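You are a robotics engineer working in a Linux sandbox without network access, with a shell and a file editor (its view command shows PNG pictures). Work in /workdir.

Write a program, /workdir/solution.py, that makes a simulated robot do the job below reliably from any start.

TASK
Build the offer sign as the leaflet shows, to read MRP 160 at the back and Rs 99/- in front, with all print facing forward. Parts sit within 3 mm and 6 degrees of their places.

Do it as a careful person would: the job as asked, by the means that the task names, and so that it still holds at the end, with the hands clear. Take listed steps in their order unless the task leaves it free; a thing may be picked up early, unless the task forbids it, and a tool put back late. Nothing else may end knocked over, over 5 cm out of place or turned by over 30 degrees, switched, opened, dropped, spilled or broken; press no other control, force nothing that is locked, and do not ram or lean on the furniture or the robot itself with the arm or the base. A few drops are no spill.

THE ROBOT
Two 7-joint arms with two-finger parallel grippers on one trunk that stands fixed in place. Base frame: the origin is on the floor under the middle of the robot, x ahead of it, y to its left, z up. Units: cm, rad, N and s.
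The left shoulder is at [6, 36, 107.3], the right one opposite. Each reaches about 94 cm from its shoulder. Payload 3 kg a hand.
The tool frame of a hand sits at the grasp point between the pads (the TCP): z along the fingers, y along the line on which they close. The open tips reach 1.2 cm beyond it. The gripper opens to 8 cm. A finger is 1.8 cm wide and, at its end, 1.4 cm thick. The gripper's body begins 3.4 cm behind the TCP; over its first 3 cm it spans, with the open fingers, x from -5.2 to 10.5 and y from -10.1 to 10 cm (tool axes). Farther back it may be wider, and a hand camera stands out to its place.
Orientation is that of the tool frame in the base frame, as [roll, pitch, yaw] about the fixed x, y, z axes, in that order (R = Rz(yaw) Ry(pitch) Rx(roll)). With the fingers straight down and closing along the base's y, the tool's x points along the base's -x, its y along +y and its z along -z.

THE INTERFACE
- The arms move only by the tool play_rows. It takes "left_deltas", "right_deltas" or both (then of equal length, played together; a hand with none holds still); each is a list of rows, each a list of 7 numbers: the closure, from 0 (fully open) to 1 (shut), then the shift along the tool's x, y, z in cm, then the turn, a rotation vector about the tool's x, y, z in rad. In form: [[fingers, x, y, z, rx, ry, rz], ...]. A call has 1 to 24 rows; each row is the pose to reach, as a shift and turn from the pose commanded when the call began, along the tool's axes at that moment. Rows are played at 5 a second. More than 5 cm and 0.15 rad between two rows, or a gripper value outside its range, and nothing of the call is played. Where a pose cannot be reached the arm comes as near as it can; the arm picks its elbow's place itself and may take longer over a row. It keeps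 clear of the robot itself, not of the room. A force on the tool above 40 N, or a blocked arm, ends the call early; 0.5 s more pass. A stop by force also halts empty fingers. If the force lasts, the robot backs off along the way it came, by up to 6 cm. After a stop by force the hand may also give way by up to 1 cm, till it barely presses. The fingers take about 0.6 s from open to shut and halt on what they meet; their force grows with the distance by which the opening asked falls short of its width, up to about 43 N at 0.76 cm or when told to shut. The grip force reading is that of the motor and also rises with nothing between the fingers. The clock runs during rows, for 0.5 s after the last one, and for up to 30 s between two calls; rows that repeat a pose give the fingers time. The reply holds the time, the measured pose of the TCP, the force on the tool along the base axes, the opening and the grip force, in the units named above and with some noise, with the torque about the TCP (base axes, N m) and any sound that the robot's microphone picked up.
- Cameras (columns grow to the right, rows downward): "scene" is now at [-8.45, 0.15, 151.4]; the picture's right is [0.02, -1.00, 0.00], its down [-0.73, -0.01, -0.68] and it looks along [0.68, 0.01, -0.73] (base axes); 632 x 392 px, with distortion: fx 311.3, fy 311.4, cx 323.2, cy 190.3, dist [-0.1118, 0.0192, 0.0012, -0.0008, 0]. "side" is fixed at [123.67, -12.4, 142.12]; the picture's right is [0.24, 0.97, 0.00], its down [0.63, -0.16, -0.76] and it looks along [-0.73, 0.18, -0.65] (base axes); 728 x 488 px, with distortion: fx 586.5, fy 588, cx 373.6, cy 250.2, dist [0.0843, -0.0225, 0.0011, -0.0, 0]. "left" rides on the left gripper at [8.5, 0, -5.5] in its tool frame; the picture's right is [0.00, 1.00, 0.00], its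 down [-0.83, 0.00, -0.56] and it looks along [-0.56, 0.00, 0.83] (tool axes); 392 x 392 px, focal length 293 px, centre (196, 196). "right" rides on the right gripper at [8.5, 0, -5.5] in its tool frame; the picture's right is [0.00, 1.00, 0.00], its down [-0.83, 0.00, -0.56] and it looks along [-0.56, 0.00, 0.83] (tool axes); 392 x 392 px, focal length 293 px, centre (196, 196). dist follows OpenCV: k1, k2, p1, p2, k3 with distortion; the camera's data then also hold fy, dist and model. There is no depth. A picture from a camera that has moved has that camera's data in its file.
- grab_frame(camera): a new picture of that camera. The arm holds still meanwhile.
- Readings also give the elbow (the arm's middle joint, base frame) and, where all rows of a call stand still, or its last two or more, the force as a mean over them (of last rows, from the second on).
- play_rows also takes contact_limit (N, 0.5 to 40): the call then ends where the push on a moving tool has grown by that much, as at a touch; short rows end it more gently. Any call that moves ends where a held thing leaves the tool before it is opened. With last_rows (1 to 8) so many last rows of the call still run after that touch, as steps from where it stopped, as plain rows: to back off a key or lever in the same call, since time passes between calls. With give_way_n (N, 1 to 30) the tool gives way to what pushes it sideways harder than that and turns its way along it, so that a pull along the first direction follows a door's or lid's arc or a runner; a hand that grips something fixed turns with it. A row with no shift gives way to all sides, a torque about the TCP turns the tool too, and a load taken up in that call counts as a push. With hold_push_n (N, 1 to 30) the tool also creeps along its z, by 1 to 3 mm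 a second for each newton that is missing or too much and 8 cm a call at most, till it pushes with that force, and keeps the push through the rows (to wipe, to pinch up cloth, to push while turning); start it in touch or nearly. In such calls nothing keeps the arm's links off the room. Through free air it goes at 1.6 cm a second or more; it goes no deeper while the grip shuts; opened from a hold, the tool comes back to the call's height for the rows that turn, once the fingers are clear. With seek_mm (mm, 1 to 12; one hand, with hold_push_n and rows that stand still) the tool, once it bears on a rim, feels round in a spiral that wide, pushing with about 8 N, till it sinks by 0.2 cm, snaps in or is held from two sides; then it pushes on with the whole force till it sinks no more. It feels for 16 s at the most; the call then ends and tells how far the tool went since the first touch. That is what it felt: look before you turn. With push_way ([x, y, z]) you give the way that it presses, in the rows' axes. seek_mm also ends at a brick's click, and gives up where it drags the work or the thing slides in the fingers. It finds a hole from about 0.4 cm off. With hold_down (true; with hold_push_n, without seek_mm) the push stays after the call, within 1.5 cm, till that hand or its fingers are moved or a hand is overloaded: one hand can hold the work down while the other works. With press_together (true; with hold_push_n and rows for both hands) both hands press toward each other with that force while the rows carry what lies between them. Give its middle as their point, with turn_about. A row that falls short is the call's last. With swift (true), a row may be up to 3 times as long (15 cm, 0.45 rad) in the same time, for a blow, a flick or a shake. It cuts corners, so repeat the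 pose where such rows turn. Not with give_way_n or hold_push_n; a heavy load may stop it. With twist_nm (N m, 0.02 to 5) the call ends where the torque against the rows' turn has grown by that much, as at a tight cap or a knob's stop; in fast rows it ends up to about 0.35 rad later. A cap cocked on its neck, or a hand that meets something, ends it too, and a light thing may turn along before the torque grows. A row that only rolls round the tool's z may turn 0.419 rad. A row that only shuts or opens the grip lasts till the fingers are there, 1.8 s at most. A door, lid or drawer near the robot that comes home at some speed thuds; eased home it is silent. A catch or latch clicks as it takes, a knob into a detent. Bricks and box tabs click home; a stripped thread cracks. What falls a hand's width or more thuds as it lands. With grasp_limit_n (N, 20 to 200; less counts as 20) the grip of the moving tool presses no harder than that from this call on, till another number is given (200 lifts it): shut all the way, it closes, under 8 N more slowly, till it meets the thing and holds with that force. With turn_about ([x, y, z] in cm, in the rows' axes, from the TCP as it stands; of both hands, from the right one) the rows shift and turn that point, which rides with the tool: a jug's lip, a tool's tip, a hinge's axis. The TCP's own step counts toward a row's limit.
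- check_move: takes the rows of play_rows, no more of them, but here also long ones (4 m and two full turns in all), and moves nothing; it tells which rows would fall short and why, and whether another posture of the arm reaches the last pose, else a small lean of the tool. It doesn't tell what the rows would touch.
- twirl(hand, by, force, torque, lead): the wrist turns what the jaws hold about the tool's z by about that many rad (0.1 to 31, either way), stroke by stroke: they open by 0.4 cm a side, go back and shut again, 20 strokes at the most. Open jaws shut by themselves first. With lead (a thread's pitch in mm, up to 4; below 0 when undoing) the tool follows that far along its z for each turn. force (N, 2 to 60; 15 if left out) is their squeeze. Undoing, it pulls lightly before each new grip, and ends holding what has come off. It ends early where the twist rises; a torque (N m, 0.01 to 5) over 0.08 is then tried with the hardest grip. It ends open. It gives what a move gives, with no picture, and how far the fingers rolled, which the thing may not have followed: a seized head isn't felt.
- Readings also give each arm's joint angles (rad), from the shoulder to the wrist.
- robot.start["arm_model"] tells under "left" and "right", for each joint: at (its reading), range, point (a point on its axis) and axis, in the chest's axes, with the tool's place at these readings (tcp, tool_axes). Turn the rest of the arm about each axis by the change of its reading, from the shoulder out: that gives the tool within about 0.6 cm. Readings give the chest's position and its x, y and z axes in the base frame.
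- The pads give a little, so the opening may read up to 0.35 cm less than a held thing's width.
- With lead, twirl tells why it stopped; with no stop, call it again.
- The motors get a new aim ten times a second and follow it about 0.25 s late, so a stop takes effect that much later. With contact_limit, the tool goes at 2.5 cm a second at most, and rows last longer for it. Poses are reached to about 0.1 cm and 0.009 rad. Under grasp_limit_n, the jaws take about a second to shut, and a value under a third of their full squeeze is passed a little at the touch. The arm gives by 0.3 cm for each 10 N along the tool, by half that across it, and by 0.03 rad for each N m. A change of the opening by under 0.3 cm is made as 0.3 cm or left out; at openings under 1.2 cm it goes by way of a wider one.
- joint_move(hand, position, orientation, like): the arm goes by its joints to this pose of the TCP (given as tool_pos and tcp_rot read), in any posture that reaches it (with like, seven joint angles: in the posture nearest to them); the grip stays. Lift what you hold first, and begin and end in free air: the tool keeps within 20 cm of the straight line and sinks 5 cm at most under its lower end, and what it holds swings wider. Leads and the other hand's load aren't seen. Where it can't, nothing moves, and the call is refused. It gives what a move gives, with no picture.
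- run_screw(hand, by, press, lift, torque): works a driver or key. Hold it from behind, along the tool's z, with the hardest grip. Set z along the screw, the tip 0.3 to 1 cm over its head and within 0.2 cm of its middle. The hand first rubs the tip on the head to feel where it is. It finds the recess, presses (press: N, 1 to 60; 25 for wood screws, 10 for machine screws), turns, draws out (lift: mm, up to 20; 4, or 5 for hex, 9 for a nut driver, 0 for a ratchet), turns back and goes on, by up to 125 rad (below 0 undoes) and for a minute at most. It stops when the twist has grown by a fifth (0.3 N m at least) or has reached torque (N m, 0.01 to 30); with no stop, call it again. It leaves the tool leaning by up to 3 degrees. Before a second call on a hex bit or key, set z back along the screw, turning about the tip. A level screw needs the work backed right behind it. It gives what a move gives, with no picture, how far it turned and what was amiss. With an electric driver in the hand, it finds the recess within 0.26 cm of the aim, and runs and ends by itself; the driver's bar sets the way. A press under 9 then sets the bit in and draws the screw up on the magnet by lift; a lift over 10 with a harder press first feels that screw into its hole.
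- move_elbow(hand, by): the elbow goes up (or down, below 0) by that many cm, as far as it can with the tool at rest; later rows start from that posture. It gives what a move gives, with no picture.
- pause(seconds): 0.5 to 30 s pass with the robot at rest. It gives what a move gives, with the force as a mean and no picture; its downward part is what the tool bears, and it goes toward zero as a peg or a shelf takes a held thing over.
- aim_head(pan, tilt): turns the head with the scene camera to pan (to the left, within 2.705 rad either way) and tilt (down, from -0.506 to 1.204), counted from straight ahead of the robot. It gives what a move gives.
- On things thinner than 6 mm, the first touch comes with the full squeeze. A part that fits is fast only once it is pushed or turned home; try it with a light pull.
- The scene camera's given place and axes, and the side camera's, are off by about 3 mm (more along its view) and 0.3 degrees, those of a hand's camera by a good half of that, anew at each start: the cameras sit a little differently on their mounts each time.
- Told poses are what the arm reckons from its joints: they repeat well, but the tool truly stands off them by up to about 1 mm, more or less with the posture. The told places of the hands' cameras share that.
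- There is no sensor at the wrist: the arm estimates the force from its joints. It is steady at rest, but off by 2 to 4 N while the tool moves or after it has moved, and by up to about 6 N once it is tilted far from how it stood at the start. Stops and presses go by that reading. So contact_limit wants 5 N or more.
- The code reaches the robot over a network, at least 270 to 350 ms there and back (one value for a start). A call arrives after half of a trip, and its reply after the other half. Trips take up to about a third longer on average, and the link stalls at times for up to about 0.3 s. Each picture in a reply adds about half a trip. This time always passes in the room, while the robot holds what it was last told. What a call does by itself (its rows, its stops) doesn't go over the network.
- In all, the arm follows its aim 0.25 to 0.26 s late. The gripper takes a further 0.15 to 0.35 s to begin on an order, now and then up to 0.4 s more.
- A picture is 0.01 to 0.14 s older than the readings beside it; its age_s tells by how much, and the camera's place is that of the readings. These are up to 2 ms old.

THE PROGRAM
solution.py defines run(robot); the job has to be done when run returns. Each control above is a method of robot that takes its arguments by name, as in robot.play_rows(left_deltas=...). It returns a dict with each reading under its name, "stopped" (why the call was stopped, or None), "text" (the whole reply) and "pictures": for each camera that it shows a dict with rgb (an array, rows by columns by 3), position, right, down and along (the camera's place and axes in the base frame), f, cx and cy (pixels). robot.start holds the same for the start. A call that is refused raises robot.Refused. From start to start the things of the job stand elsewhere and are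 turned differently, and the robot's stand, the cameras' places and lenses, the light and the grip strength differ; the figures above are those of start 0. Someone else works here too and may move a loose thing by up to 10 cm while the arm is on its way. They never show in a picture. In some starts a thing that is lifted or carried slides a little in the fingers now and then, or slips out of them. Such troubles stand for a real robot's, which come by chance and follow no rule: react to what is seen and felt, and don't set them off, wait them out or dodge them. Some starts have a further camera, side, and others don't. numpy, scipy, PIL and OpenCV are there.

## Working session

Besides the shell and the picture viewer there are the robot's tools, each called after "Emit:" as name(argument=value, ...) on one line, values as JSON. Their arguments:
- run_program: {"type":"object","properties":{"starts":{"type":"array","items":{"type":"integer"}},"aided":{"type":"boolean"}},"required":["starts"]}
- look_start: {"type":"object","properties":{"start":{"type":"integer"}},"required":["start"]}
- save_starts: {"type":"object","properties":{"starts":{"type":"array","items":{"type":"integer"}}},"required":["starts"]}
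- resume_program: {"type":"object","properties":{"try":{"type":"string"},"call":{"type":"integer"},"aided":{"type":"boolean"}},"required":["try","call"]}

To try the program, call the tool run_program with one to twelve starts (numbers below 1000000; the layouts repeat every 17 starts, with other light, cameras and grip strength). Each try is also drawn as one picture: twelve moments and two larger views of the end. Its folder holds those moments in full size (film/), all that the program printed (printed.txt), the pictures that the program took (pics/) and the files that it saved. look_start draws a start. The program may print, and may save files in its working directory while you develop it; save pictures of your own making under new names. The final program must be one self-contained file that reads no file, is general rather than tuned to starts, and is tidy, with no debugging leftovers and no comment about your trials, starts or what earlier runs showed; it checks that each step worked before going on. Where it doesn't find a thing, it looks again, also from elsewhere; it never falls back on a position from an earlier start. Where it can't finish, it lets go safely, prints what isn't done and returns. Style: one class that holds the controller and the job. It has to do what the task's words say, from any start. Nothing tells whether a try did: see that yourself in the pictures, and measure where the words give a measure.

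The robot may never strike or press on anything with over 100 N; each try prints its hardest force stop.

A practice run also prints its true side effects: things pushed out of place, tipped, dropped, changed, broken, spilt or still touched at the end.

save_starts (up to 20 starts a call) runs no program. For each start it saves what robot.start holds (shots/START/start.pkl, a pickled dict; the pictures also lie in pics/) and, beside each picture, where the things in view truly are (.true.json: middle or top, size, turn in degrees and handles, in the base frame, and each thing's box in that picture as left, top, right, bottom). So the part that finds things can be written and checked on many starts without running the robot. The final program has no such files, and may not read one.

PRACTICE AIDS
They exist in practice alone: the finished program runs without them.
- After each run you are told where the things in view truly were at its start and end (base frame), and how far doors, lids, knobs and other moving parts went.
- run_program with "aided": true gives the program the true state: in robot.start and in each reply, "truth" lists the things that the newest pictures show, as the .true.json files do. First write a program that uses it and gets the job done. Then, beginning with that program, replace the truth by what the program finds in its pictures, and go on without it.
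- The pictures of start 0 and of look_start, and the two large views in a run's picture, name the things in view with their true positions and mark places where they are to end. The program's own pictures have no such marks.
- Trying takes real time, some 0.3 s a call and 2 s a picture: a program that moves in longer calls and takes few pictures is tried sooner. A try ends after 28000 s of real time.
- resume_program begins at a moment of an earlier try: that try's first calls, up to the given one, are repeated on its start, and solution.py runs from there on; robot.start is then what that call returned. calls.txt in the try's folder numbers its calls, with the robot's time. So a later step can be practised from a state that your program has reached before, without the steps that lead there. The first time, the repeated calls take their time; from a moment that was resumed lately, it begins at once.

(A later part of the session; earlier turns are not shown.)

```bash
cd /workdir && sed -n 1,260p src/e_job.py
```

```text
LINES = ((("MRP", "red"), ("1", "white"), ("6", "white"), ("0", "white")),
         (("Rs", "green"), ("9", "yellow"), ("9", "yellow"), ("/-", "yellow")))
PARKS = {"left": pointing((61, 35, 124), np.pi / 2), "right": pointing((34, -40, 112), np.pi)}
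# Places of a hand's camera that together cover the work area from all sides: x, y, z and azimuth in degrees.
VIEWS = {"right": ((28, -6, 110, 0), (52, -10, 110, 0), (74, -22, 110, 90), (84, -8, 110, 180), (56, -14, 110, 180),
                   (38, -24, 110, 90)),
         "left": ((40, 20, 112, -90), (58, 14, 112, 180), (88, 14, 112, 180), (76, 24, 112, -90), (62, 12, 112, 0))}
LEFT_LIMIT = span((-50, 49, 0), (150, 80, 200))
OFFSETS = [(0, 0, 0), (-2, 2, -3), (2, -2, -3), (-2, -2, 2), (2, 2, -5)] * 3
HOVER, SHUT = 6.0, 0.3


def leaflet_steps():
    """The places on the base in the leaflet's order, each with the depth to which its part goes in."""
    steps = [("block", colour, label, (x, y, top + 1.1), 1.2)
             for (y, top), line in zip(ROWS, LINES) for x, (label, colour) in zip(COLUMNS, line)]
    steps += [("post", "grey", "post", (x, HOLE_Y, 4.65), 3.0) for x in HOLES_X]
    steps += [("header", "green", "BLEACH", (0, HOLE_Y, 10.7), 1.8)]
    return [slot_of(*step) for step in steps]


def slot_of(kind, colour, label, place, depth, owner=None):
    return SimpleNamespace(kind=kind, colour=colour, label=label, pose=frame(place), depth=depth, owner=owner, part=None)


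def holes_of(holder):
    return [slot_of("post", "grey", "post", (0, y, 3.85), 2.4, holder) for y in (-2.4, 2.4)] if holder else []


def home_of(slot):
    return slot.owner.pose @ slot.pose


def name_of(item):
    return f"{item.colour} block {item.label or ''}".strip() if item.kind == "block" else item.kind


def cheapest(moves):
    return min(filter(None, moves), key=lambda move: move.cost, default=None)


def over_goal(move):
    """Where a part is brought before it is lowered."""
    return shifted(move.goal, ((move.slot.depth if move.slot else 0.0) + 2.2) * UP)


def lean_cost(poses):
    return (np.arccos(np.clip(-poses[..., 2, 2], -1, 1)) / 0.35) ** 2


class SignBuilder:
    """Finds the parts with the hands' cameras and builds the sign. Any setback raises RuntimeError."""

    def __init__(self, robot):
        self.robot, self.state = robot, robot.start
        self.models = {hand: self.arm_model(hand) for hand in HANDS}
        self.mounts = {hand: np.eye(4) for hand in HANDS}
        self.mismatches = {hand: [] for hand in HANDS}
        self.closure = {hand: 0.0 for hand in HANDS}
        self.aims = {hand: self.tool(hand) for hand in HANDS}
        self.hand, self.held = None, None
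        self.table = self.base = self.leaflet = self.holder = self.overview = None
        self.inside = self.bare = self.ceiling = None
        self.parts, self.slots, self.failed, self.stands, self.shifted = [], leaflet_steps(), [], {}, set()
        self.stock = Counter((slot.kind, slot.colour, slot.label) for slot in self.slots)

    # Readings and the model of the arms

    def arm_model(self, hand):
        data = self.state["arm_model"][hand]
        axes = Rotation.from_matrix(np.array(data["tool_axes"]).T).as_rotvec()
        return SimpleNamespace(chest=np.array(self.state["chest position"]), points=np.array(data["point"]),
                               axes=unit(np.array(data["axis"])), at=np.array(data["at"]),
                               limits=np.array(data["range"]), tool=frame(data["tcp"], axes))

    def tool(self, hand):
        turn = Rotation.from_euler("xyz", self.state[hand + "_tcp_rot"]).as_rotvec()
        return frame(self.state[hand + "_tool_pos"], turn)

    def opening(self, hand):
        return self.state[hand + "_opening"]

    def things(self):
        return [item for item in (self.base, self.leaflet, self.holder) if item] + self.parts

    def boxes_but(self, *left_out):
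        return boxes_of(item for item in self.things() if not any(item is other for other in left_out))

    def room(self, hand):
        """What is in a hand's way besides the things: the table, the wall and the parked arm."""
        other = HANDS[1 - HANDS.index(hand)]
        model = self.models[other]
        if not hasattr(model, "parked"):
            links = link_points(model, postures(model, PARKS[other][None])[0])[0]
            model.parked = ([(PARKS[other] @ pose, half + 1.5) for pose, half in HAND_BOXES + finger_boxes(8.0)]
                            + [(frame(link), np.full(3, LINK_RADIUS + 1.5)) for link in links])
        return [LEFT_LIMIT, *model.parked] + ([self.table_box()] if self.table else [])

    def table_box(self):
        return span((10, -80, self.table - 20), (150, 80, self.table))

    def reach_cost(self, hand, poses, fixed, margin):
        """Strain of the arm at each pose; infinite where it cannot get there with its links clear."""
        joints, strain = postures(self.models[hand], poses, margin)
        links = link_points(self.models[hand], joints)
        clear = point_gaps(links, fixed).min((1, 2)) > LINK_RADIUS + 3 * margin
        swing = links[:, 0, 1] + 18 * np.abs(np.sin(joints[:, 1]))
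        return joints, np.where(clear, strain + 0.3 * np.maximum(swing - 43, 0), np.inf)

    def pose_cost(self, hand, poses, opening, boxes, least, rise=HOVER):
        """Cost of standing at each pose after coming straight down; infinite where the hand has no room."""
        fixed = boxes + self.room(hand)
        gaps = np.minimum(swept_gaps(poses, finger_boxes(opening), fixed), swept_gaps(poses, HAND_BOXES, fixed) - 0.1)
        costs, roomy = np.full(len(poses), np.inf), gaps > least
        if roomy.any():
            above = poses[roomy]
            above[:, 2, 3] += rise
            strain = self.reach_cost(hand, np.concatenate([poses[roomy], above]), fixed, 0.18)[1]
            costs[roomy] = strain.reshape(2, -1).max(0) + 2 * np.maximum(0.8 - gaps[roomy], 0)
        return costs

    # Moving

    def play(self, hand, poses, **options):
        """Go through the poses; returns whether the arm was stopped on the way."""
        while poses:
            origin, rows = inverse(self.aims[hand]), []
            for pose in poses[:24]:
                turn = turn_of(origin @ pose)
                if rows and length(turn) > 2.0:
                    break
                rows.append([self.closure[hand], *(origin @ pose)[:3, 3].tolist(), *turn.tolist()])
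            aim, poses = poses[len(rows) - 1], poses[len(rows):]
            self.state = self.robot.play_rows(**{hand + "_deltas": rows}, **options)
            trace("play", hand, len(rows), options, self.state)
            here, stopped = self.tool(hand), self.state["stopped"]
            distance, angle = apart(aim, here)
            self.aims[hand] = here if stopped or distance > 0.25 or angle > 0.02 else blend(aim, here, 0.25)
            if self.held and ("left the tool" in str(stopped) or self.opening(hand) < self.held.width - 0.9):
                self.held = None
                raise RuntimeError("the part slipped out of the fingers")
            if stopped:
                return True
        return False

    def follow(self, hand, poses, **options):
        """Go through the poses in free air."""
        if self.play(hand, poses, **options):
            raise RuntimeError(f"the {hand} arm was stopped: {self.state['stopped']}")
        distance, angle = apart(self.tool(hand), poses[-1])
        if distance > 1.0 or angle > 0.06:
            raise RuntimeError(f"the {hand} arm fell short of its aim")

    def line(self, hand, goal, step=3.0, **options):
        self.follow(hand, straight(self.aims[hand], goal, step), **options)

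    def rise(self, hand, height, step=1.0):
        if height > 0:
            self.line(hand, shifted(self.aims[hand], height * UP), step)

    def touch(self, hand, goal, step, force):
        """Go towards the goal till the hand meets something; returns how far above the goal it ended."""
        self.play(hand, straight(self.aims[hand], goal, step), contact_limit=force)
        return self.tool(hand)[2, 3] - goal[2, 3]

    def set_opening(self, hand, opening):
        self.closure[hand] = float(np.clip(1 - opening / 8, 0, 1))
        self.play(hand, [self.aims[hand]] * 3)

    def narrow(self, hand, opening):
        """Close the fingers slowly, so that they shove a part along and do not flick it."""
        rows = [[1 - step / 8, 0, 0, 0, 0, 0, 0] for step in np.arange(self.opening(hand) - 0.35, opening, -0.35).tolist()]
        if rows:
            self.state = self.robot.play_rows(**{hand + "_deltas": rows})

    def routes(self, start, goal, step):
        """Ways to the goal, the low and short ones first: (straight up, across, straight down)."""
        change = (lean_and_yaw(goal)[1] - lean_and_yaw(start)[1] + np.pi) % (2 * np.pi) - np.pi
        lowest = min(start[2, 3], goal[2, 3])
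        for detour, rise in itertools.product((False, True), (0, 2, 4, 6, 9, 12, 16, 21, 27)):
            first, last = (shifted(pose, max(lowest + rise - pose[2, 3], 0) * UP) for pose in (start, goal))
            for turn in (change, change - np.sign(change) * 2 * np.pi):
                across = sweep(first, last, turn, step)
                if detour:
                    middle = pointing((55, 0, across[len(across) // 2][2, 3]), lean_and_yaw(first)[1] + turn / 2)
                    across = sweep(first, middle, turn / 2, step) + sweep(middle, last, turn / 2, step)
                yield [straight(start, first, step), across, straight(last, goal, step)]

    def route(self, hand, start, goal, opening, held=None):
        """The first way to the goal that the arm can take with room to spare, or None."""
        moving, fixed = HAND_BOXES + finger_boxes(opening), self.boxes_but(held and held.part) + self.room(hand)
        if held:
            sagged = shifted(held.pose, -0.8 * start[2, :3])
            moving = moving + boxes_of(altered(held.part, pose=pose) for pose in (held.pose, sagged))
        ends = swept_gaps(np.array([start, goal]), moving, fixed)
        for up, across, down in self.routes(start, goal, 3.0 if held else 4.5):
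            level = [up[-1], *across]
            level += [blend(one, two, share) for one, two in zip(level, across) for share in (1 / 3, 2 / 3)]
            if (swept_gaps(np.array(level), moving, fixed).min() < (1.1 if held else 1.5)
                    or swept_gaps(np.array(up), moving, fixed).min() < min(ends[0] - 0.15, 0.3)
                    or swept_gaps(np.array(down), moving, fixed).min() < min(ends[1] - 0.15, 0.3)):
                continue
            poses = up + across + down
            joints, strain = self.reach_cost(hand, np.array([start, *poses]), fixed, 0.0)
            if np.isfinite(strain[len(up) + 2:]).all() and np.abs(np.diff(joints, axis=0)).max() < 0.7:
                return [pose for pose, before in zip(poses, [start] + poses) if max(apart(pose, before)) > 1e-6] or [goal]
        return None

    def way_to(self, hand, goal, opening):
        """The route of a hand from where it stands, or will stand once it is its turn."""
        start = self.aims[hand] if hand == self.hand else PARKS[hand]
        return self.route(hand, start, goal, max(opening, self.opening(hand)), self.held)

    def travel(self, hand, goal, opening=None):
        """Bring a hand to a pose, clear of everything, with the other arm parked."""
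        if self.hand not in (None, hand):
            self.travel(self.hand, PARKS[self.hand])
        self.hand = hand
        self.unwind(hand)
        poses = self.way_to(hand, goal, opening or 0.0)
        if poses is None:
            raise RuntimeError(f"no clear way for the {hand} arm")
        if opening:
            self.closure[hand] = float(1 - opening / 8)
        for part in np.array_split(np.array(poses), len(poses) // 11 + 1):
            self.raise_elbow(hand)
            self.follow(hand, list(part))

    def raise_elbow(self, hand):
        """The elbow drifts sideways as the hand turns; bring it back up, where the plans assume it."""
        joints = self.state[hand + "_joint angles"]
        if abs(joints[2] * np.sin(joints[1])) > 0.2:
            self.state = self.robot.move_elbow(hand=hand, by=10)
            trace("play", hand, 0, "elbow", self.state)

    def unwind(self, hand):
        """Bring an empty arm that has wound itself into another posture back to the one that the plans assume."""
        joints, model, here = np.array(self.state[hand + "_joint angles"]), self.models[hand], self.tool(hand)
        if self.held or np.abs(joints - postures(model, here[None])[0]).max() < 1.2:
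            return
        self.rise(hand, (self.table or 80) + 32 - here[2, 3], 4.5)
        goal = shifted(PARKS[hand], self.tool(hand)[:3, 3] - PARKS[hand][:3, 3])
        self.state = self.robot.joint_move(hand=hand, position=goal[:3, 3].tolist(),
                                           orientation=Rotation.from_matrix(goal[:3, :3]).as_euler("xyz").tolist(),
                                           like=postures(model, goal[None])[0][0].tolist())
        self.aims[hand] = self.tool(hand)
        trace("joint_move", hand, 0, {}, self.state)

    def park_both(self):
        for hand in HANDS:
            self.rise(hand, 112 - self.tool(hand)[2, 3], 4.5)
            here = self.aims[hand]
            turn = (lean_and_yaw(PARKS[hand])[1] - lean_and_yaw(here)[1] + np.pi) % (2 * np.pi) - np.pi
            self.follow(hand, sweep(here, PARKS[hand], turn, 4.5))

    # Looking

    def look(self, camera):
```

```bash
cd /workdir && sed -n 261,500p src/e_job.py
```

```text
        """A new picture. That of a hand also holds the tool's pose, in the same frame as the arm's readings."""
        reply = self.robot.grab_frame(camera=camera)
        picture = picture_of(reply["pictures"][camera], camera)
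        if camera not in HANDS:
            return keep(picture, reply, self)
        self.mismatches[camera].append(carry(self.tool(camera), CAMERA_PLACE) - picture.pose[:3, 3])
        pose = shifted(picture.pose, np.mean(self.mismatches[camera], 0))
        tool = pose @ inverse(CAMERA_MOUNT)
        fingers = [(tool @ box, half) for box, half in finger_boxes(self.opening(camera))]
        return keep(altered(without(picture, fingers, 0.1), pose=pose @ self.mounts[camera], tool=tool, fingers=fingers), reply, self)

    def look_around(self, offset):
        """Pictures of the work area from all sides, from places shifted by the offset."""
        pictures = []
        for hand in sorted(VIEWS, key=lambda side: side != (self.hand or "right")):
            for *eye, azimuth in VIEWS[hand]:
                goal = viewing(np.add(eye, offset), np.radians(azimuth), np.radians(65))
                if self.view_from(hand, goal):
                    pictures.append(self.look(hand))
        return pictures

    def view_from(self, hand, goal, opening=8.0):
        """Go to a place to look from, if there is a way to it."""
        if self.way_to(hand, goal, opening) is None:
            return False
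        self.travel(hand, goal, opening)
        return True

    def survey(self, offset):
        """Look at the work area from all sides: check what is known, and search for what is missing."""
        if self.overview is None:
            self.park_both()
            self.state = self.robot.aim_head(pan=0.12, tilt=0.85)
            self.overview = self.look("scene")
        pictures = self.look_around(offset)
        if self.ceiling is None:
            self.find_all(pictures)
        else:
            self.locate_base(pictures)
            self.map_table(pictures)
            self.check_parts(pictures)
            self.find_missing(pictures)
        for part in self.parts:
            for picture in pictures:
                self.read(part, picture)
        self.read_closely()
        self.take_stock()
        trace("survey", self)

    def find_all(self, pictures):
        """Find the table and all that stands on it, and fit the cameras' mounts to that."""
        self.table, self.parts = table_height(pictures), []
        self.base = self.leaflet = self.holder = None
        self.locate_base(pictures)
        self.refine_cameras([self.base], pictures)
        self.map_table(pictures)
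        for kind, colour in sorted(LABELS, key=lambda sort: sort[0] != "header"):
            self.parts += find_parts(pictures, kind, colour, STANDING, [self.table], beside_wood(self.bare), self.things())
        self.locate_holder(pictures)
        self.parts += find_in(pictures, "post", "grey", holes_of(self.holder), self.things())
        fixed = [item for item in self.things() if item is not self.leaflet]
        self.refine_cameras(fixed, pictures, self.feel_table())
        self.ceiling = fall_map(self.inside, self.bare, fixed)

    def map_table(self, pictures):
        pictures, others = pictures + [self.overview], self.boxes_but(self.leaflet)
        self.inside, self.bare = table_maps(pictures, self.table)
        self.leaflet = find_leaflet(pictures, self.table, self.inside, self.bare, others, self.leaflet)
        if not self.leaflet:
            raise RuntimeError("the leaflet is not to be seen")

    def feel_table(self):
        """How far the table lies above where it seems, by a light touch: sight alone leaves a few mm open."""
        hand, boxes = self.hand, self.boxes_but()
        goals = [pointing((*goal[:2, 3], self.table + 0.4), yaw_of(goal))
                 for goal in self.free_goals(thing("block", self.base.pose), np.eye(4), boxes)]
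        costs = self.pose_cost(hand, np.array([shifted(goal, 2.0 * UP) for goal in goals]), 2.0, boxes, 1.0) if goals else []
        for index in np.argsort(costs, kind="stable")[:40:8]:
            goal = goals[index]
            if (np.isfinite(costs[index]) and swept_gaps(goal[None], HAND_BOXES, boxes)[0] > 0.3
                    and self.view_from(hand, shifted(goal, 2.0 * UP), 2.0)):
                rise = self.touch(hand, goal, 0.15, 7) - 0.8
                met = self.state["stopped"]
                trace("felt", rise, str(met)[:20], self.state[hand + "_wrist_force"])
                self.rise(hand, HOVER, 3.0)
                return rise if met and abs(rise) < 0.75 else None
        return None

    def refine_cameras(self, things, pictures, rise=None):
        corrections, rise = calibrate(things, pictures, rise)
        self.mounts = {hand: self.mounts[hand] @ corrections[hand] for hand in HANDS}
        self.table += rise

    def move_base(self, pose):
        """Note where the base stands now, and with it all that sits in it."""
        self.base.pose = upright(*pose[:2, 3], self.table + 2.9, yaw_of(pose))
        for slot in self.slots:
            slot.owner = self.base
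            if slot.part:
                slot.part.pose = home_of(slot)

    def locate_base(self, pictures):
        base = find_base(pictures, self.table, boxes_of(slot.part for slot in self.slots if slot.part), self.base)
        if base is None:
            raise RuntimeError("the base is not to be seen")
        self.table = self.table if self.base else base.pose[2, 3] - 2.9
        self.base = base
        self.move_base(base.pose)

    def locate_holder(self, pictures):
        if self.holder and self.stays(self.holder, pictures):
            return
        others = [item for item in self.things() if item is not self.holder]
        tops = find_parts(pictures, "post", "grey", STANDING, [self.table + 0.6], self.bare > 0, others)
        self.holder = find_holder(pictures, tops[:4], self.table, boxes_of(others)) or self.holder

    def stays(self, item, pictures):
        """Whether the pictures show a thing about where it was; if so, its pose is fitted to them."""
        seen, others = altered(item), self.boxes_but(item)
        quality = align(seen, pictures, others, leeway(item))
        trace("confirm", seen, quality, item.pose)
        if quality < 0.7 or item.colour and not coloured(seen, pictures, others):
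            return False
        item.pose = seen.pose
        return True

    def check_parts(self, pictures):
        """Forget the parts that are no longer where they were."""
        kept = [part for part in self.loose() if self.stays(part, pictures)]
        for slot in self.slots:
            if slot.part and not self.sits(slot, slot.part, pictures, self.base.pose):
                slot.part = None
        self.parts = kept + [slot.part for slot in self.slots if slot.part]
        self.locate_holder(pictures)

    def find_missing(self, pictures):
        """Search for the parts that are not accounted for, wherever they may have been put or come to rest."""
        missing = self.stock - Counter((part.kind, part.colour, part.label) for part in self.parts)
        floors = [self.table + 2.9 + top for top in (-2.9, *(top for _, top in ROWS))]
        ceiling = np.maximum(self.ceiling, fall_map(self.inside, 0 * self.bare, [self.base]))
        for (kind, colour), count in Counter(sort[:2] for sort in sorted(missing.elements(), key=str)[::-1]).items():
            places = [slot for slot in self.slots + holes_of(self.holder) if slot.kind == kind and not slot.part]
            for find, *where in ((find_in, places), (find_flat, floors, ceiling), (find_tumbled, floors, ceiling)):
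                found = find(pictures, kind, colour, *where, self.things())[:count] if count else []
                self.parts, count = self.parts + found, count - len(found)

    def take_stock(self):
        """Note which parts there are, which are in their places and where the others stand."""
        self.stock |= Counter((part.kind, part.colour, part.label) for part in self.parts if part.label)
        for part in self.loose():
            for slot in self.slots:
                distance, angle = apart(part.pose, home_of(slot))
                if not slot.part and part.label == slot.label and distance < 0.35 and angle < 0.08:
                    slot.part = part
        for item in self.spares():
            if item.pose[2, 2] > 0.99 and name_of(item) not in self.shifted:
                self.stands[name_of(item)] = item.pose
        if not all(slot.part for slot in self.slots if slot.kind == "post"):
            self.slots[-1].part = None

    def read(self, part, picture):
        """Add what a picture shows of a part's print. Once that is sure, name the part and turn its frame to it."""
        if part.label:
            return
        fits, clarity = print_evidence(part, picture, self.boxes_but(part))
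        worth = np.minimum(clarity / 6, 1)[:, None] ** 2
        part.evidence = part.evidence + worth * (-np.log(1 - np.clip(fits, 0, 0.97) ** 2) - 0.3)
        second, best = np.sort(part.evidence.ravel())[-2:]
        if best > (0.7 if part.kind == "block" else 0.25) and best - second > 0.25:
            turn, index = np.unravel_index(part.evidence.argmax(), part.evidence.shape)
            part.pose, part.label = part.pose @ HALF_TURNS[turn], LABELS[part.kind, part.colour][index]

    def loose(self):
        return [part for part in self.parts if not any(slot.part is part for slot in self.slots)]

    def spares(self):
        """The movable things that are no part of the sign."""
        return [item for item in (self.holder, *self.parts) if item and self.is_spare(item)]

    def read_closely(self):
        """Look at unread parts from nearby."""
        eyes = []
        for _ in range(24):
            unread = [part for part in self.parts if not part.label and sum(owner is part for owner, _ in eyes) < 4]
            views = [(*view, part) for part in unread
                     for view in self.reading_views(part, [eye for owner, eye in eyes if owner is part])]
            for _, hand, goal, part in sorted(views, key=lambda view: -view[0])[:12]:
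                if self.view_from(hand, goal):
                    break
            else:
                return
            eyes.append((part, carry(goal, CAMERA_PLACE)))
            picture = self.look(hand)
            for other in unread:
                seen = altered(other)
                if align(seen, [picture], self.boxes_but(other), leeway(other)) > 0.5:
                    other.pose = seen.pose
                    self.read(other, picture)

    def reading_views(self, part, used):
        """Good places to see the face that may bear the print, as (merit, hand, tool pose)."""
        half, others, views = part.shape.half, self.boxes_but(part), []
        for turn, index in ((HALF_TURNS[0], [0, 2]), (HALF_TURNS[3], [1, 3])):
            pose, hope = part.pose @ turn, np.clip(part.evidence[index].max(), -0.6, 0.1)
            face = carry(pose, [(x * half[0], -half[1], z * half[2]) for x in (-0.6, 0.6) for z in (-0.35, 0.2, 0.75)])
            for azimuth, rise, distance in itertools.product(np.radians(np.arange(0, 360, 20)),
                                                             np.radians((35, 45, 55, 65, 75)), (14, 18, 23)):
                way = np.array([-np.cos(azimuth) * np.cos(rise), -np.sin(azimuth) * np.cos(rise), np.sin(rise)])
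                eye, frontal = face.mean(0) + distance * way, -way @ pose[:3, 1]
                if frontal < 0.25 or any(length(eye - other) < 6 for other in used):
                    continue
                shown = 1 - hidden(eye, face, others, 0.2).mean()
                merit = min(293 * frontal / distance, 10) * shown ** 3 * np.exp(4 * hope) - distance / 100
                views += [(merit, viewing(eye, azimuth, rise + tip)) for tip in (0.2, -0.1) if merit > 1]
        result = []
        for hand in HANDS if views else ():
            costs = self.pose_cost(hand, np.array([pose for _, pose in views]), 8.0, self.boxes_but(), 1.6)
            ranked = [(merit - cost - 3 * (hand != self.hand) - 0.03 * apart(pose, self.tool(hand))[0], hand, pose)
                      for (merit, pose), cost in zip(views, costs) if np.isfinite(cost)]
            result += sorted(ranked, key=lambda view: -view[0])[:3]
        return result

    def sits(self, slot, part, pictures, owner):
        """Whether the pictures show the part home in its place, given the pose of the thing that has the place."""
        seen = altered(part, pose=owner @ slot.pose)
        turn = 0.001 if part.kind == "post" else 0.015
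        quality = align(seen, pictures, self.boxes_but(part), (0.08, 0.08, 0.4, 0.015, 0.015, turn))
        if len(pictures) > 2 and (quality < 0.65 or not coloured(seen, pictures, self.boxes_but(part))):
            return False
        distance, angle = apart(seen.pose, owner @ slot.pose)
        trace("sits", seen, quality, owner @ slot.pose)
        return quality > 0.45 and distance < 0.35 and angle < 0.08
```

```bash
cd /workdir && cat src/f_plan.py
```

```text
    # Planning

    def holds(self, part, boxes, skews=SQUARE):
        """The grasps that have room, cheapest first."""
        grasps, own, result = grasps_of(part, skews), boxes_of([part]), []
        for room in {grasp.room for grasp in grasps}:
            some = [grasp for grasp in grasps if grasp.room == room]
            poses = part.pose @ np.array([grasp.approach for grasp in some])
            swung = poses @ np.linalg.inv([grasp.grasp for grasp in some])
            fits = ((swept_gaps(poses, HAND_BOXES, own) > 0.3) & (swept_gaps(poses, finger_boxes(room + 1.0), own) > 0.1)
                    & (swept_gaps(swung, part.shape.boxes, boxes) > min(gap_between(own, boxes), 0) - 0.2))
            some, poses = list(itertools.compress(some, fits)), poses[fits]
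            for hand in HANDS if some else ():
                costs = self.pose_cost(hand, poses, room + 0.5, boxes, 0.1) + 0.4 * (hand != self.hand)
                for other, pose in self.failed:
                    costs += 2 * (other == hand) * (length((poses - pose)[:, :3].reshape(-1, 12)) < 0.8)
                result += [altered(grasp, part=part, hand=hand, slot=None, cost=grasp.cost + cost)
                           for grasp, cost in zip(some, costs) if np.isfinite(cost)]
        return sorted(result, key=lambda hold: hold.cost)

    def pair(self, holds, goals, boxes, least, count, shorts=(0.0,)):
        """Moves that set a held part down at one of the goals, or short of it, cheapest first."""
        moves = []
        for hand, width in {(hold.hand, hold.width) for hold in holds} if goals else ():
            some = [hold for hold in holds if (hold.hand, hold.width) == (hand, width)]
            poses = goals[0] @ np.array([hold.grasp for hold in some])
            costs = np.array([hold.cost for hold in some]) + lean_cost(poses)
            costs += 10 * np.maximum(poses[:, 2, :3] @ CAMERA_AXIS + 0.4, 0)
            gaps = swept_gaps(poses, HAND_BOXES + finger_boxes(width), [self.table_box()]) + max(shorts)
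            costs[(gaps < 0.3) | (np.abs(poses[:, 2, 1]) > 0.4)] = np.inf
            options = [(some[index], costs[index] + short, goal, short) for index in np.argsort(costs)[:count]
                       if np.isfinite(costs[index]) for goal in goals for short in shorts]
            if not options:
                continue
            poses = np.array([shifted(goal, short * UP) @ hold.grasp for hold, _, goal, short in options])
            extra = self.pose_cost(hand, poses, width + 0.45, boxes, least)
            moves += [altered(hold, cost=cost + more, goal=goal)
                      for (hold, cost, goal, _), more in zip(options, extra) if np.isfinite(more)]
        return sorted(moves, key=lambda move: move.cost)

    def seatings(self, holds, slot, boxes):
        """Moves of a part straight into its place, cheapest first."""
        home = home_of(slot)
        if slot.kind == "post":
            goals = [home @ frame(turn=yaw * UP) for yaw in np.radians(np.arange(0, 360, 15))]
            moves = [move for turn in HALF_TURNS[:2]
                     for move in self.pair(holds, [goal @ turn for goal in goals], boxes, 0.1, 12, (0.0, 1.2))]
        else:
            moves = self.pair(holds, [home], boxes, 0.0, 40, (0.0, 0.3, 0.6) if slot.kind == "block" else (0.0,))
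        return sorted((altered(move, slot=slot) for move in moves), key=lambda move: move.cost)

    def workable(self, move):
        """Whether the arm finds its way to the part, and with the part to the goal."""
        start = self.aims[move.hand] if self.held else move.part.pose @ move.approach
        if not self.held and not self.way_to(move.hand, shifted(start, HOVER * UP), move.room + 0.5):
            return False
        held = SimpleNamespace(part=move.part, pose=inverse(move.grasp))
        return bool(self.route(move.hand, start, over_goal(move) @ move.grasp, move.width, held))

    def first_workable(self, moves):
        return next(filter(self.workable, moves[:4] + moves[4::len(moves) // 8 + 1]), None)

    def free_goals(self, part, rest, boxes):
        """Poses in this attitude on the bare table with room all round, near the part and the base."""
        half = np.abs(rest[:3, :3]) @ part.shape.half
        spots = np.array(list(itertools.product(np.arange(30, 85, 3.0), np.arange(-24, 34, 3.0),
                                                [self.table + half[2]])))
        spots = spots[(map_value(self.bare, spots) > 2.5) & (map_value(self.inside, spots) > 4.0)]
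        room = np.minimum(point_gaps(spots, boxes).min(1), map_value(self.inside, spots))
        costs = (0.03 * length(spots - part.pose[:3, 3]) + 0.03 * length(spots - self.base.pose[:3, 3])
                 + 0.5 * np.maximum(7 - room, 0))
        footprint, goals = np.array(list(itertools.product((-1, -0.5, 0, 0.5, 1), (-1, 1), [0]))) * half, []
        for spot in spots[np.argsort(costs)]:
            poses = np.array([upright(*spot, yaw) for yaw in yaw_of(self.base.pose) + np.radians(np.arange(0, 360, 30))])
            gaps = swept_gaps(poses @ rest, part.shape.boxes, boxes, 3.0)
            goals += [pose @ rest for pose, gap in zip(poses, gaps)
                      if gap > 2.8 and map_value(self.bare, carry(pose, footprint)).min() > 1.2]
            if len(goals) > 300:
                break
        return goals

    def set_downs(self, holds, rests, boxes, later=()):
        """Moves to free spots on the table in one of these attitudes, cheapest first."""
        moves = []
        for rest in rests if holds else ():
            goals, height = self.free_goals(holds[0].part, rest, boxes + list(later)), np.abs(rest[2, :3]) @ holds[0].part.shape.half
            moves += self.pair(holds, goals, boxes, 0.3, 8, (0.0, 0.5) if height < 2 else (0.0,))
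        return sorted(moves, key=lambda move: move.cost)

    def staging(self, holds, rests, later, onward):
        """A move to a free spot among the later boxes from which one of the onward moves can be made, or None."""
        best, tried = None, []
        for move in self.set_downs(holds, rests, self.boxes_but(holds[0].part), later) if holds else ():
            if len(tried) >= 24 or (best and move.cost + 1.0 > best.cost):
                break
            if sum(apart(move.goal, goal)[1] < 0.1 for goal in tried) >= 2 or any(goal is move.goal for goal in tried):
                continue
            tried.append(move.goal)
            for second in onward(self.holds(altered(move.part, pose=move.goal), later), later)[:1]:
                whole = altered(move, cost=move.cost + second.cost + 2)
                if cheapest([best, whole]) is whole and self.workable(whole):
                    best = whole
        return best

    def best_move(self, holds, slot):
        """The best move with one of these grasps of a part: into its place, or to a spot on the way there."""
        if not holds:
            return None
        boxes = self.boxes_but(holds[0].part)
        direct = self.first_workable(self.seatings(holds, slot, boxes))
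        if slot.kind == "post" or direct and direct.cost < 9:
            return direct
        return cheapest([direct, self.staging(holds, STANDING, boxes, lambda some, later: self.seatings(some, slot, later))])

    def uprights(self, holds, boxes):
        """Moves that leave a part upright: a post in the holder, any other on the table."""
        if not holds or holds[0].part.kind != "post":
            return self.set_downs(holds, STANDING, boxes)
        holes = [hole for hole in holes_of(self.holder)
                 if point_gaps(home_of(hole)[:3, 3], boxes).min() > 0.5]
        return sorted((move for hole in holes for move in self.seatings(holds, hole, boxes)), key=lambda move: move.cost)

    def aside(self, holds):
        """A move that sets a part down in the open: upright, else such that it can be set upright next, else lying."""
        if not holds:
            return None
        part = holds[0].part
        boxes, lying = self.boxes_but(part), LYING[:2] if part.kind == "post" else LYING
        return (self.first_workable(self.uprights(holds, boxes))
                or cheapest(self.staging(holds, [rest], boxes, self.uprights) for rest in lying)
                or self.first_workable(self.set_downs(holds, lying, boxes))
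                or self.first_workable(self.set_downs(holds, RESTS[-1:] * (part.kind != "post"), boxes)))

    def slides(self, part):
        """Moves that slide a lying part along with the finger tips, cheapest first."""
        boxes, moves = self.boxes_but(part), []
        least = min(gap_between(boxes_of([part]), boxes), 0.0) - 0.25
        for (poses, way, bearing), hand in itertools.product(slides_of(part), HANDS):
            costs = self.pose_cost(hand, poses, SHUT, boxes, 0.1)
            for distance in np.arange(1.5, 20, 1.5):
                goal = shifted(part.pose, distance * way)
                costs = np.maximum(costs, self.pose_cost(hand, frame(distance * way) @ poses, SHUT, boxes, 0.1))
                best, corners = np.argmin(costs + lean_cost(poses)), carry(goal, CORNERS * part.shape.half)
                if (np.isinf(costs[best]) or swept_gaps(goal[None], part.shape.boxes, boxes)[0] < least
                        or map_value(self.inside, corners).min() < 3 or not map_value(self.ceiling, corners).all()):
                    break
                moves.append(SimpleNamespace(part=part, hand=hand, approach=inverse(part.pose) @ poses[best],
                                             grasp=None, bearing=bearing, goal=goal, slot=None,
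                                             cost=costs[best] + lean_cost(poses[best]) + 0.3 * distance))
        return sorted(moves, key=lambda move: move.cost)

    def sliding_out(self, part):
        """A slide that brings a shut-in part to where it can be taken with room to spare, or None."""
        roomy = [(pose, half + (0.5, 0.5, 0.0)) for pose, half in self.boxes_but(part)]
        moves = self.slides(part) if np.abs(part.pose[2, :3]).max() > 0.995 else []
        for skews, move in itertools.product((SQUARE, SKEWED), moves[::len(moves) // 30 + 1]):
            holds = self.holds(altered(part, pose=move.goal), roomy, skews)
            if (len(holds) > 3 and self.way_to(move.hand, shifted(part.pose @ move.approach, HOVER * UP), SHUT)
                    and any(self.way_to(hold.hand, shifted(move.goal @ hold.approach, HOVER * UP), hold.room + 0.5)
                            for hold in holds[:4])):
                return move
        return None

    def making_room(self, part):
        """A move that takes a neighbour out of a shut-in part's way, the sign's own parts first; or None."""
        own, around = boxes_of([part]), [(part.pose, part.shape.half + 9.0)]
        near = [other for other in self.loose() if other is not part and other.kind != "post"]
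        if self.holder and gap_between(boxes_of([self.holder]), boxes_of(self.parts)) > -0.3:
            near.append(self.holder)
        for other in sorted(near, key=lambda other: gap_between(boxes_of([other]), own) + 10 * self.is_spare(other)):
            if gap_between(boxes_of([other]), own) < (5 if self.is_spare(other) else 8):
                boxes = self.boxes_but(other)
                move = self.first_workable(self.set_downs(self.holds(other, boxes), STANDING, boxes, around))
                if move:
                    return move
        return None

    def is_spare(self, item):
        return not any(slot.label == item.label for slot in self.slots)

    def next_move(self, slot):
        """The next move towards filling this place; parts that lie on the base go first."""
        strays = [part for part in self.loose() if part.pose[2, 3] > self.table + 2.6
                  and gap_between(boxes_of([part]), boxes_of([self.base])) < 0.3]
        parts = (strays or [part for part in self.loose() if part.label == slot.label]
                 or [part for part in self.loose() if not part.label and part.colour == slot.colour])
        if not parts:
            raise RuntimeError(f"the {name_of(slot)} is not to be seen")
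        for skews in (SQUARE, SKEWED):
            holds = [self.holds(part, self.boxes_but(part), skews) for part in parts]
            move = (cheapest(self.best_move(some, slot) for some, part in zip(holds, parts) if part.label == slot.label)
                    or cheapest(self.aside(some) for some, part in zip(holds, parts) if not self.stands_free(part)))
            if move:
                return move
        move = cheapest(map(self.sliding_out, parts)) or cheapest(map(self.making_room, parts))
        if move is None:
            raise RuntimeError(f"no way to take hold of the {name_of(parts[0])}")
        return move

    def stands_free(self, part):
        """Whether a part is read and stands upright where it was laid out, so that setting it aside gains nothing."""
        return bool(part.label) and part.pose[2, 2] > 0.99 and part.pose[2, 3] < self.table + part.shape.half[2] + 1

    def boxes_at(self, slot, part):
        """What will stand around when this part's turn comes."""
        things, gone = [], [part]
        for earlier in self.slots[:[other is slot for other in self.slots].index(True)]:
            fitting = [other for other in self.loose() if other.label == earlier.label
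                       and not any(other is one for one in gone)]
            if not earlier.part:
                gone += fitting[:1]
                things.append(thing(earlier.kind, home_of(earlier)))
        return self.boxes_but(*gone) + boxes_of(things)

    def early_move(self):
        """A move for a part that the growing sign would shut in, or None."""
        for slot in [slot for slot in self.slots if not slot.part and slot.kind != "post"][1:]:
            for part in [part for part in self.loose() if part.label == slot.label and self.stands_free(part)]:
                later = self.boxes_at(slot, part)
                holds = self.holds(part, later)
                if not holds or holds[0].cost > 7:
                    move = self.staging(self.holds(part, self.boxes_but(part)), STANDING, later,
                                        lambda some, boxes: self.seatings(some, slot, boxes))
                    if move and (not holds or move.cost < holds[0].cost + 6):
                        return move
        return None
```

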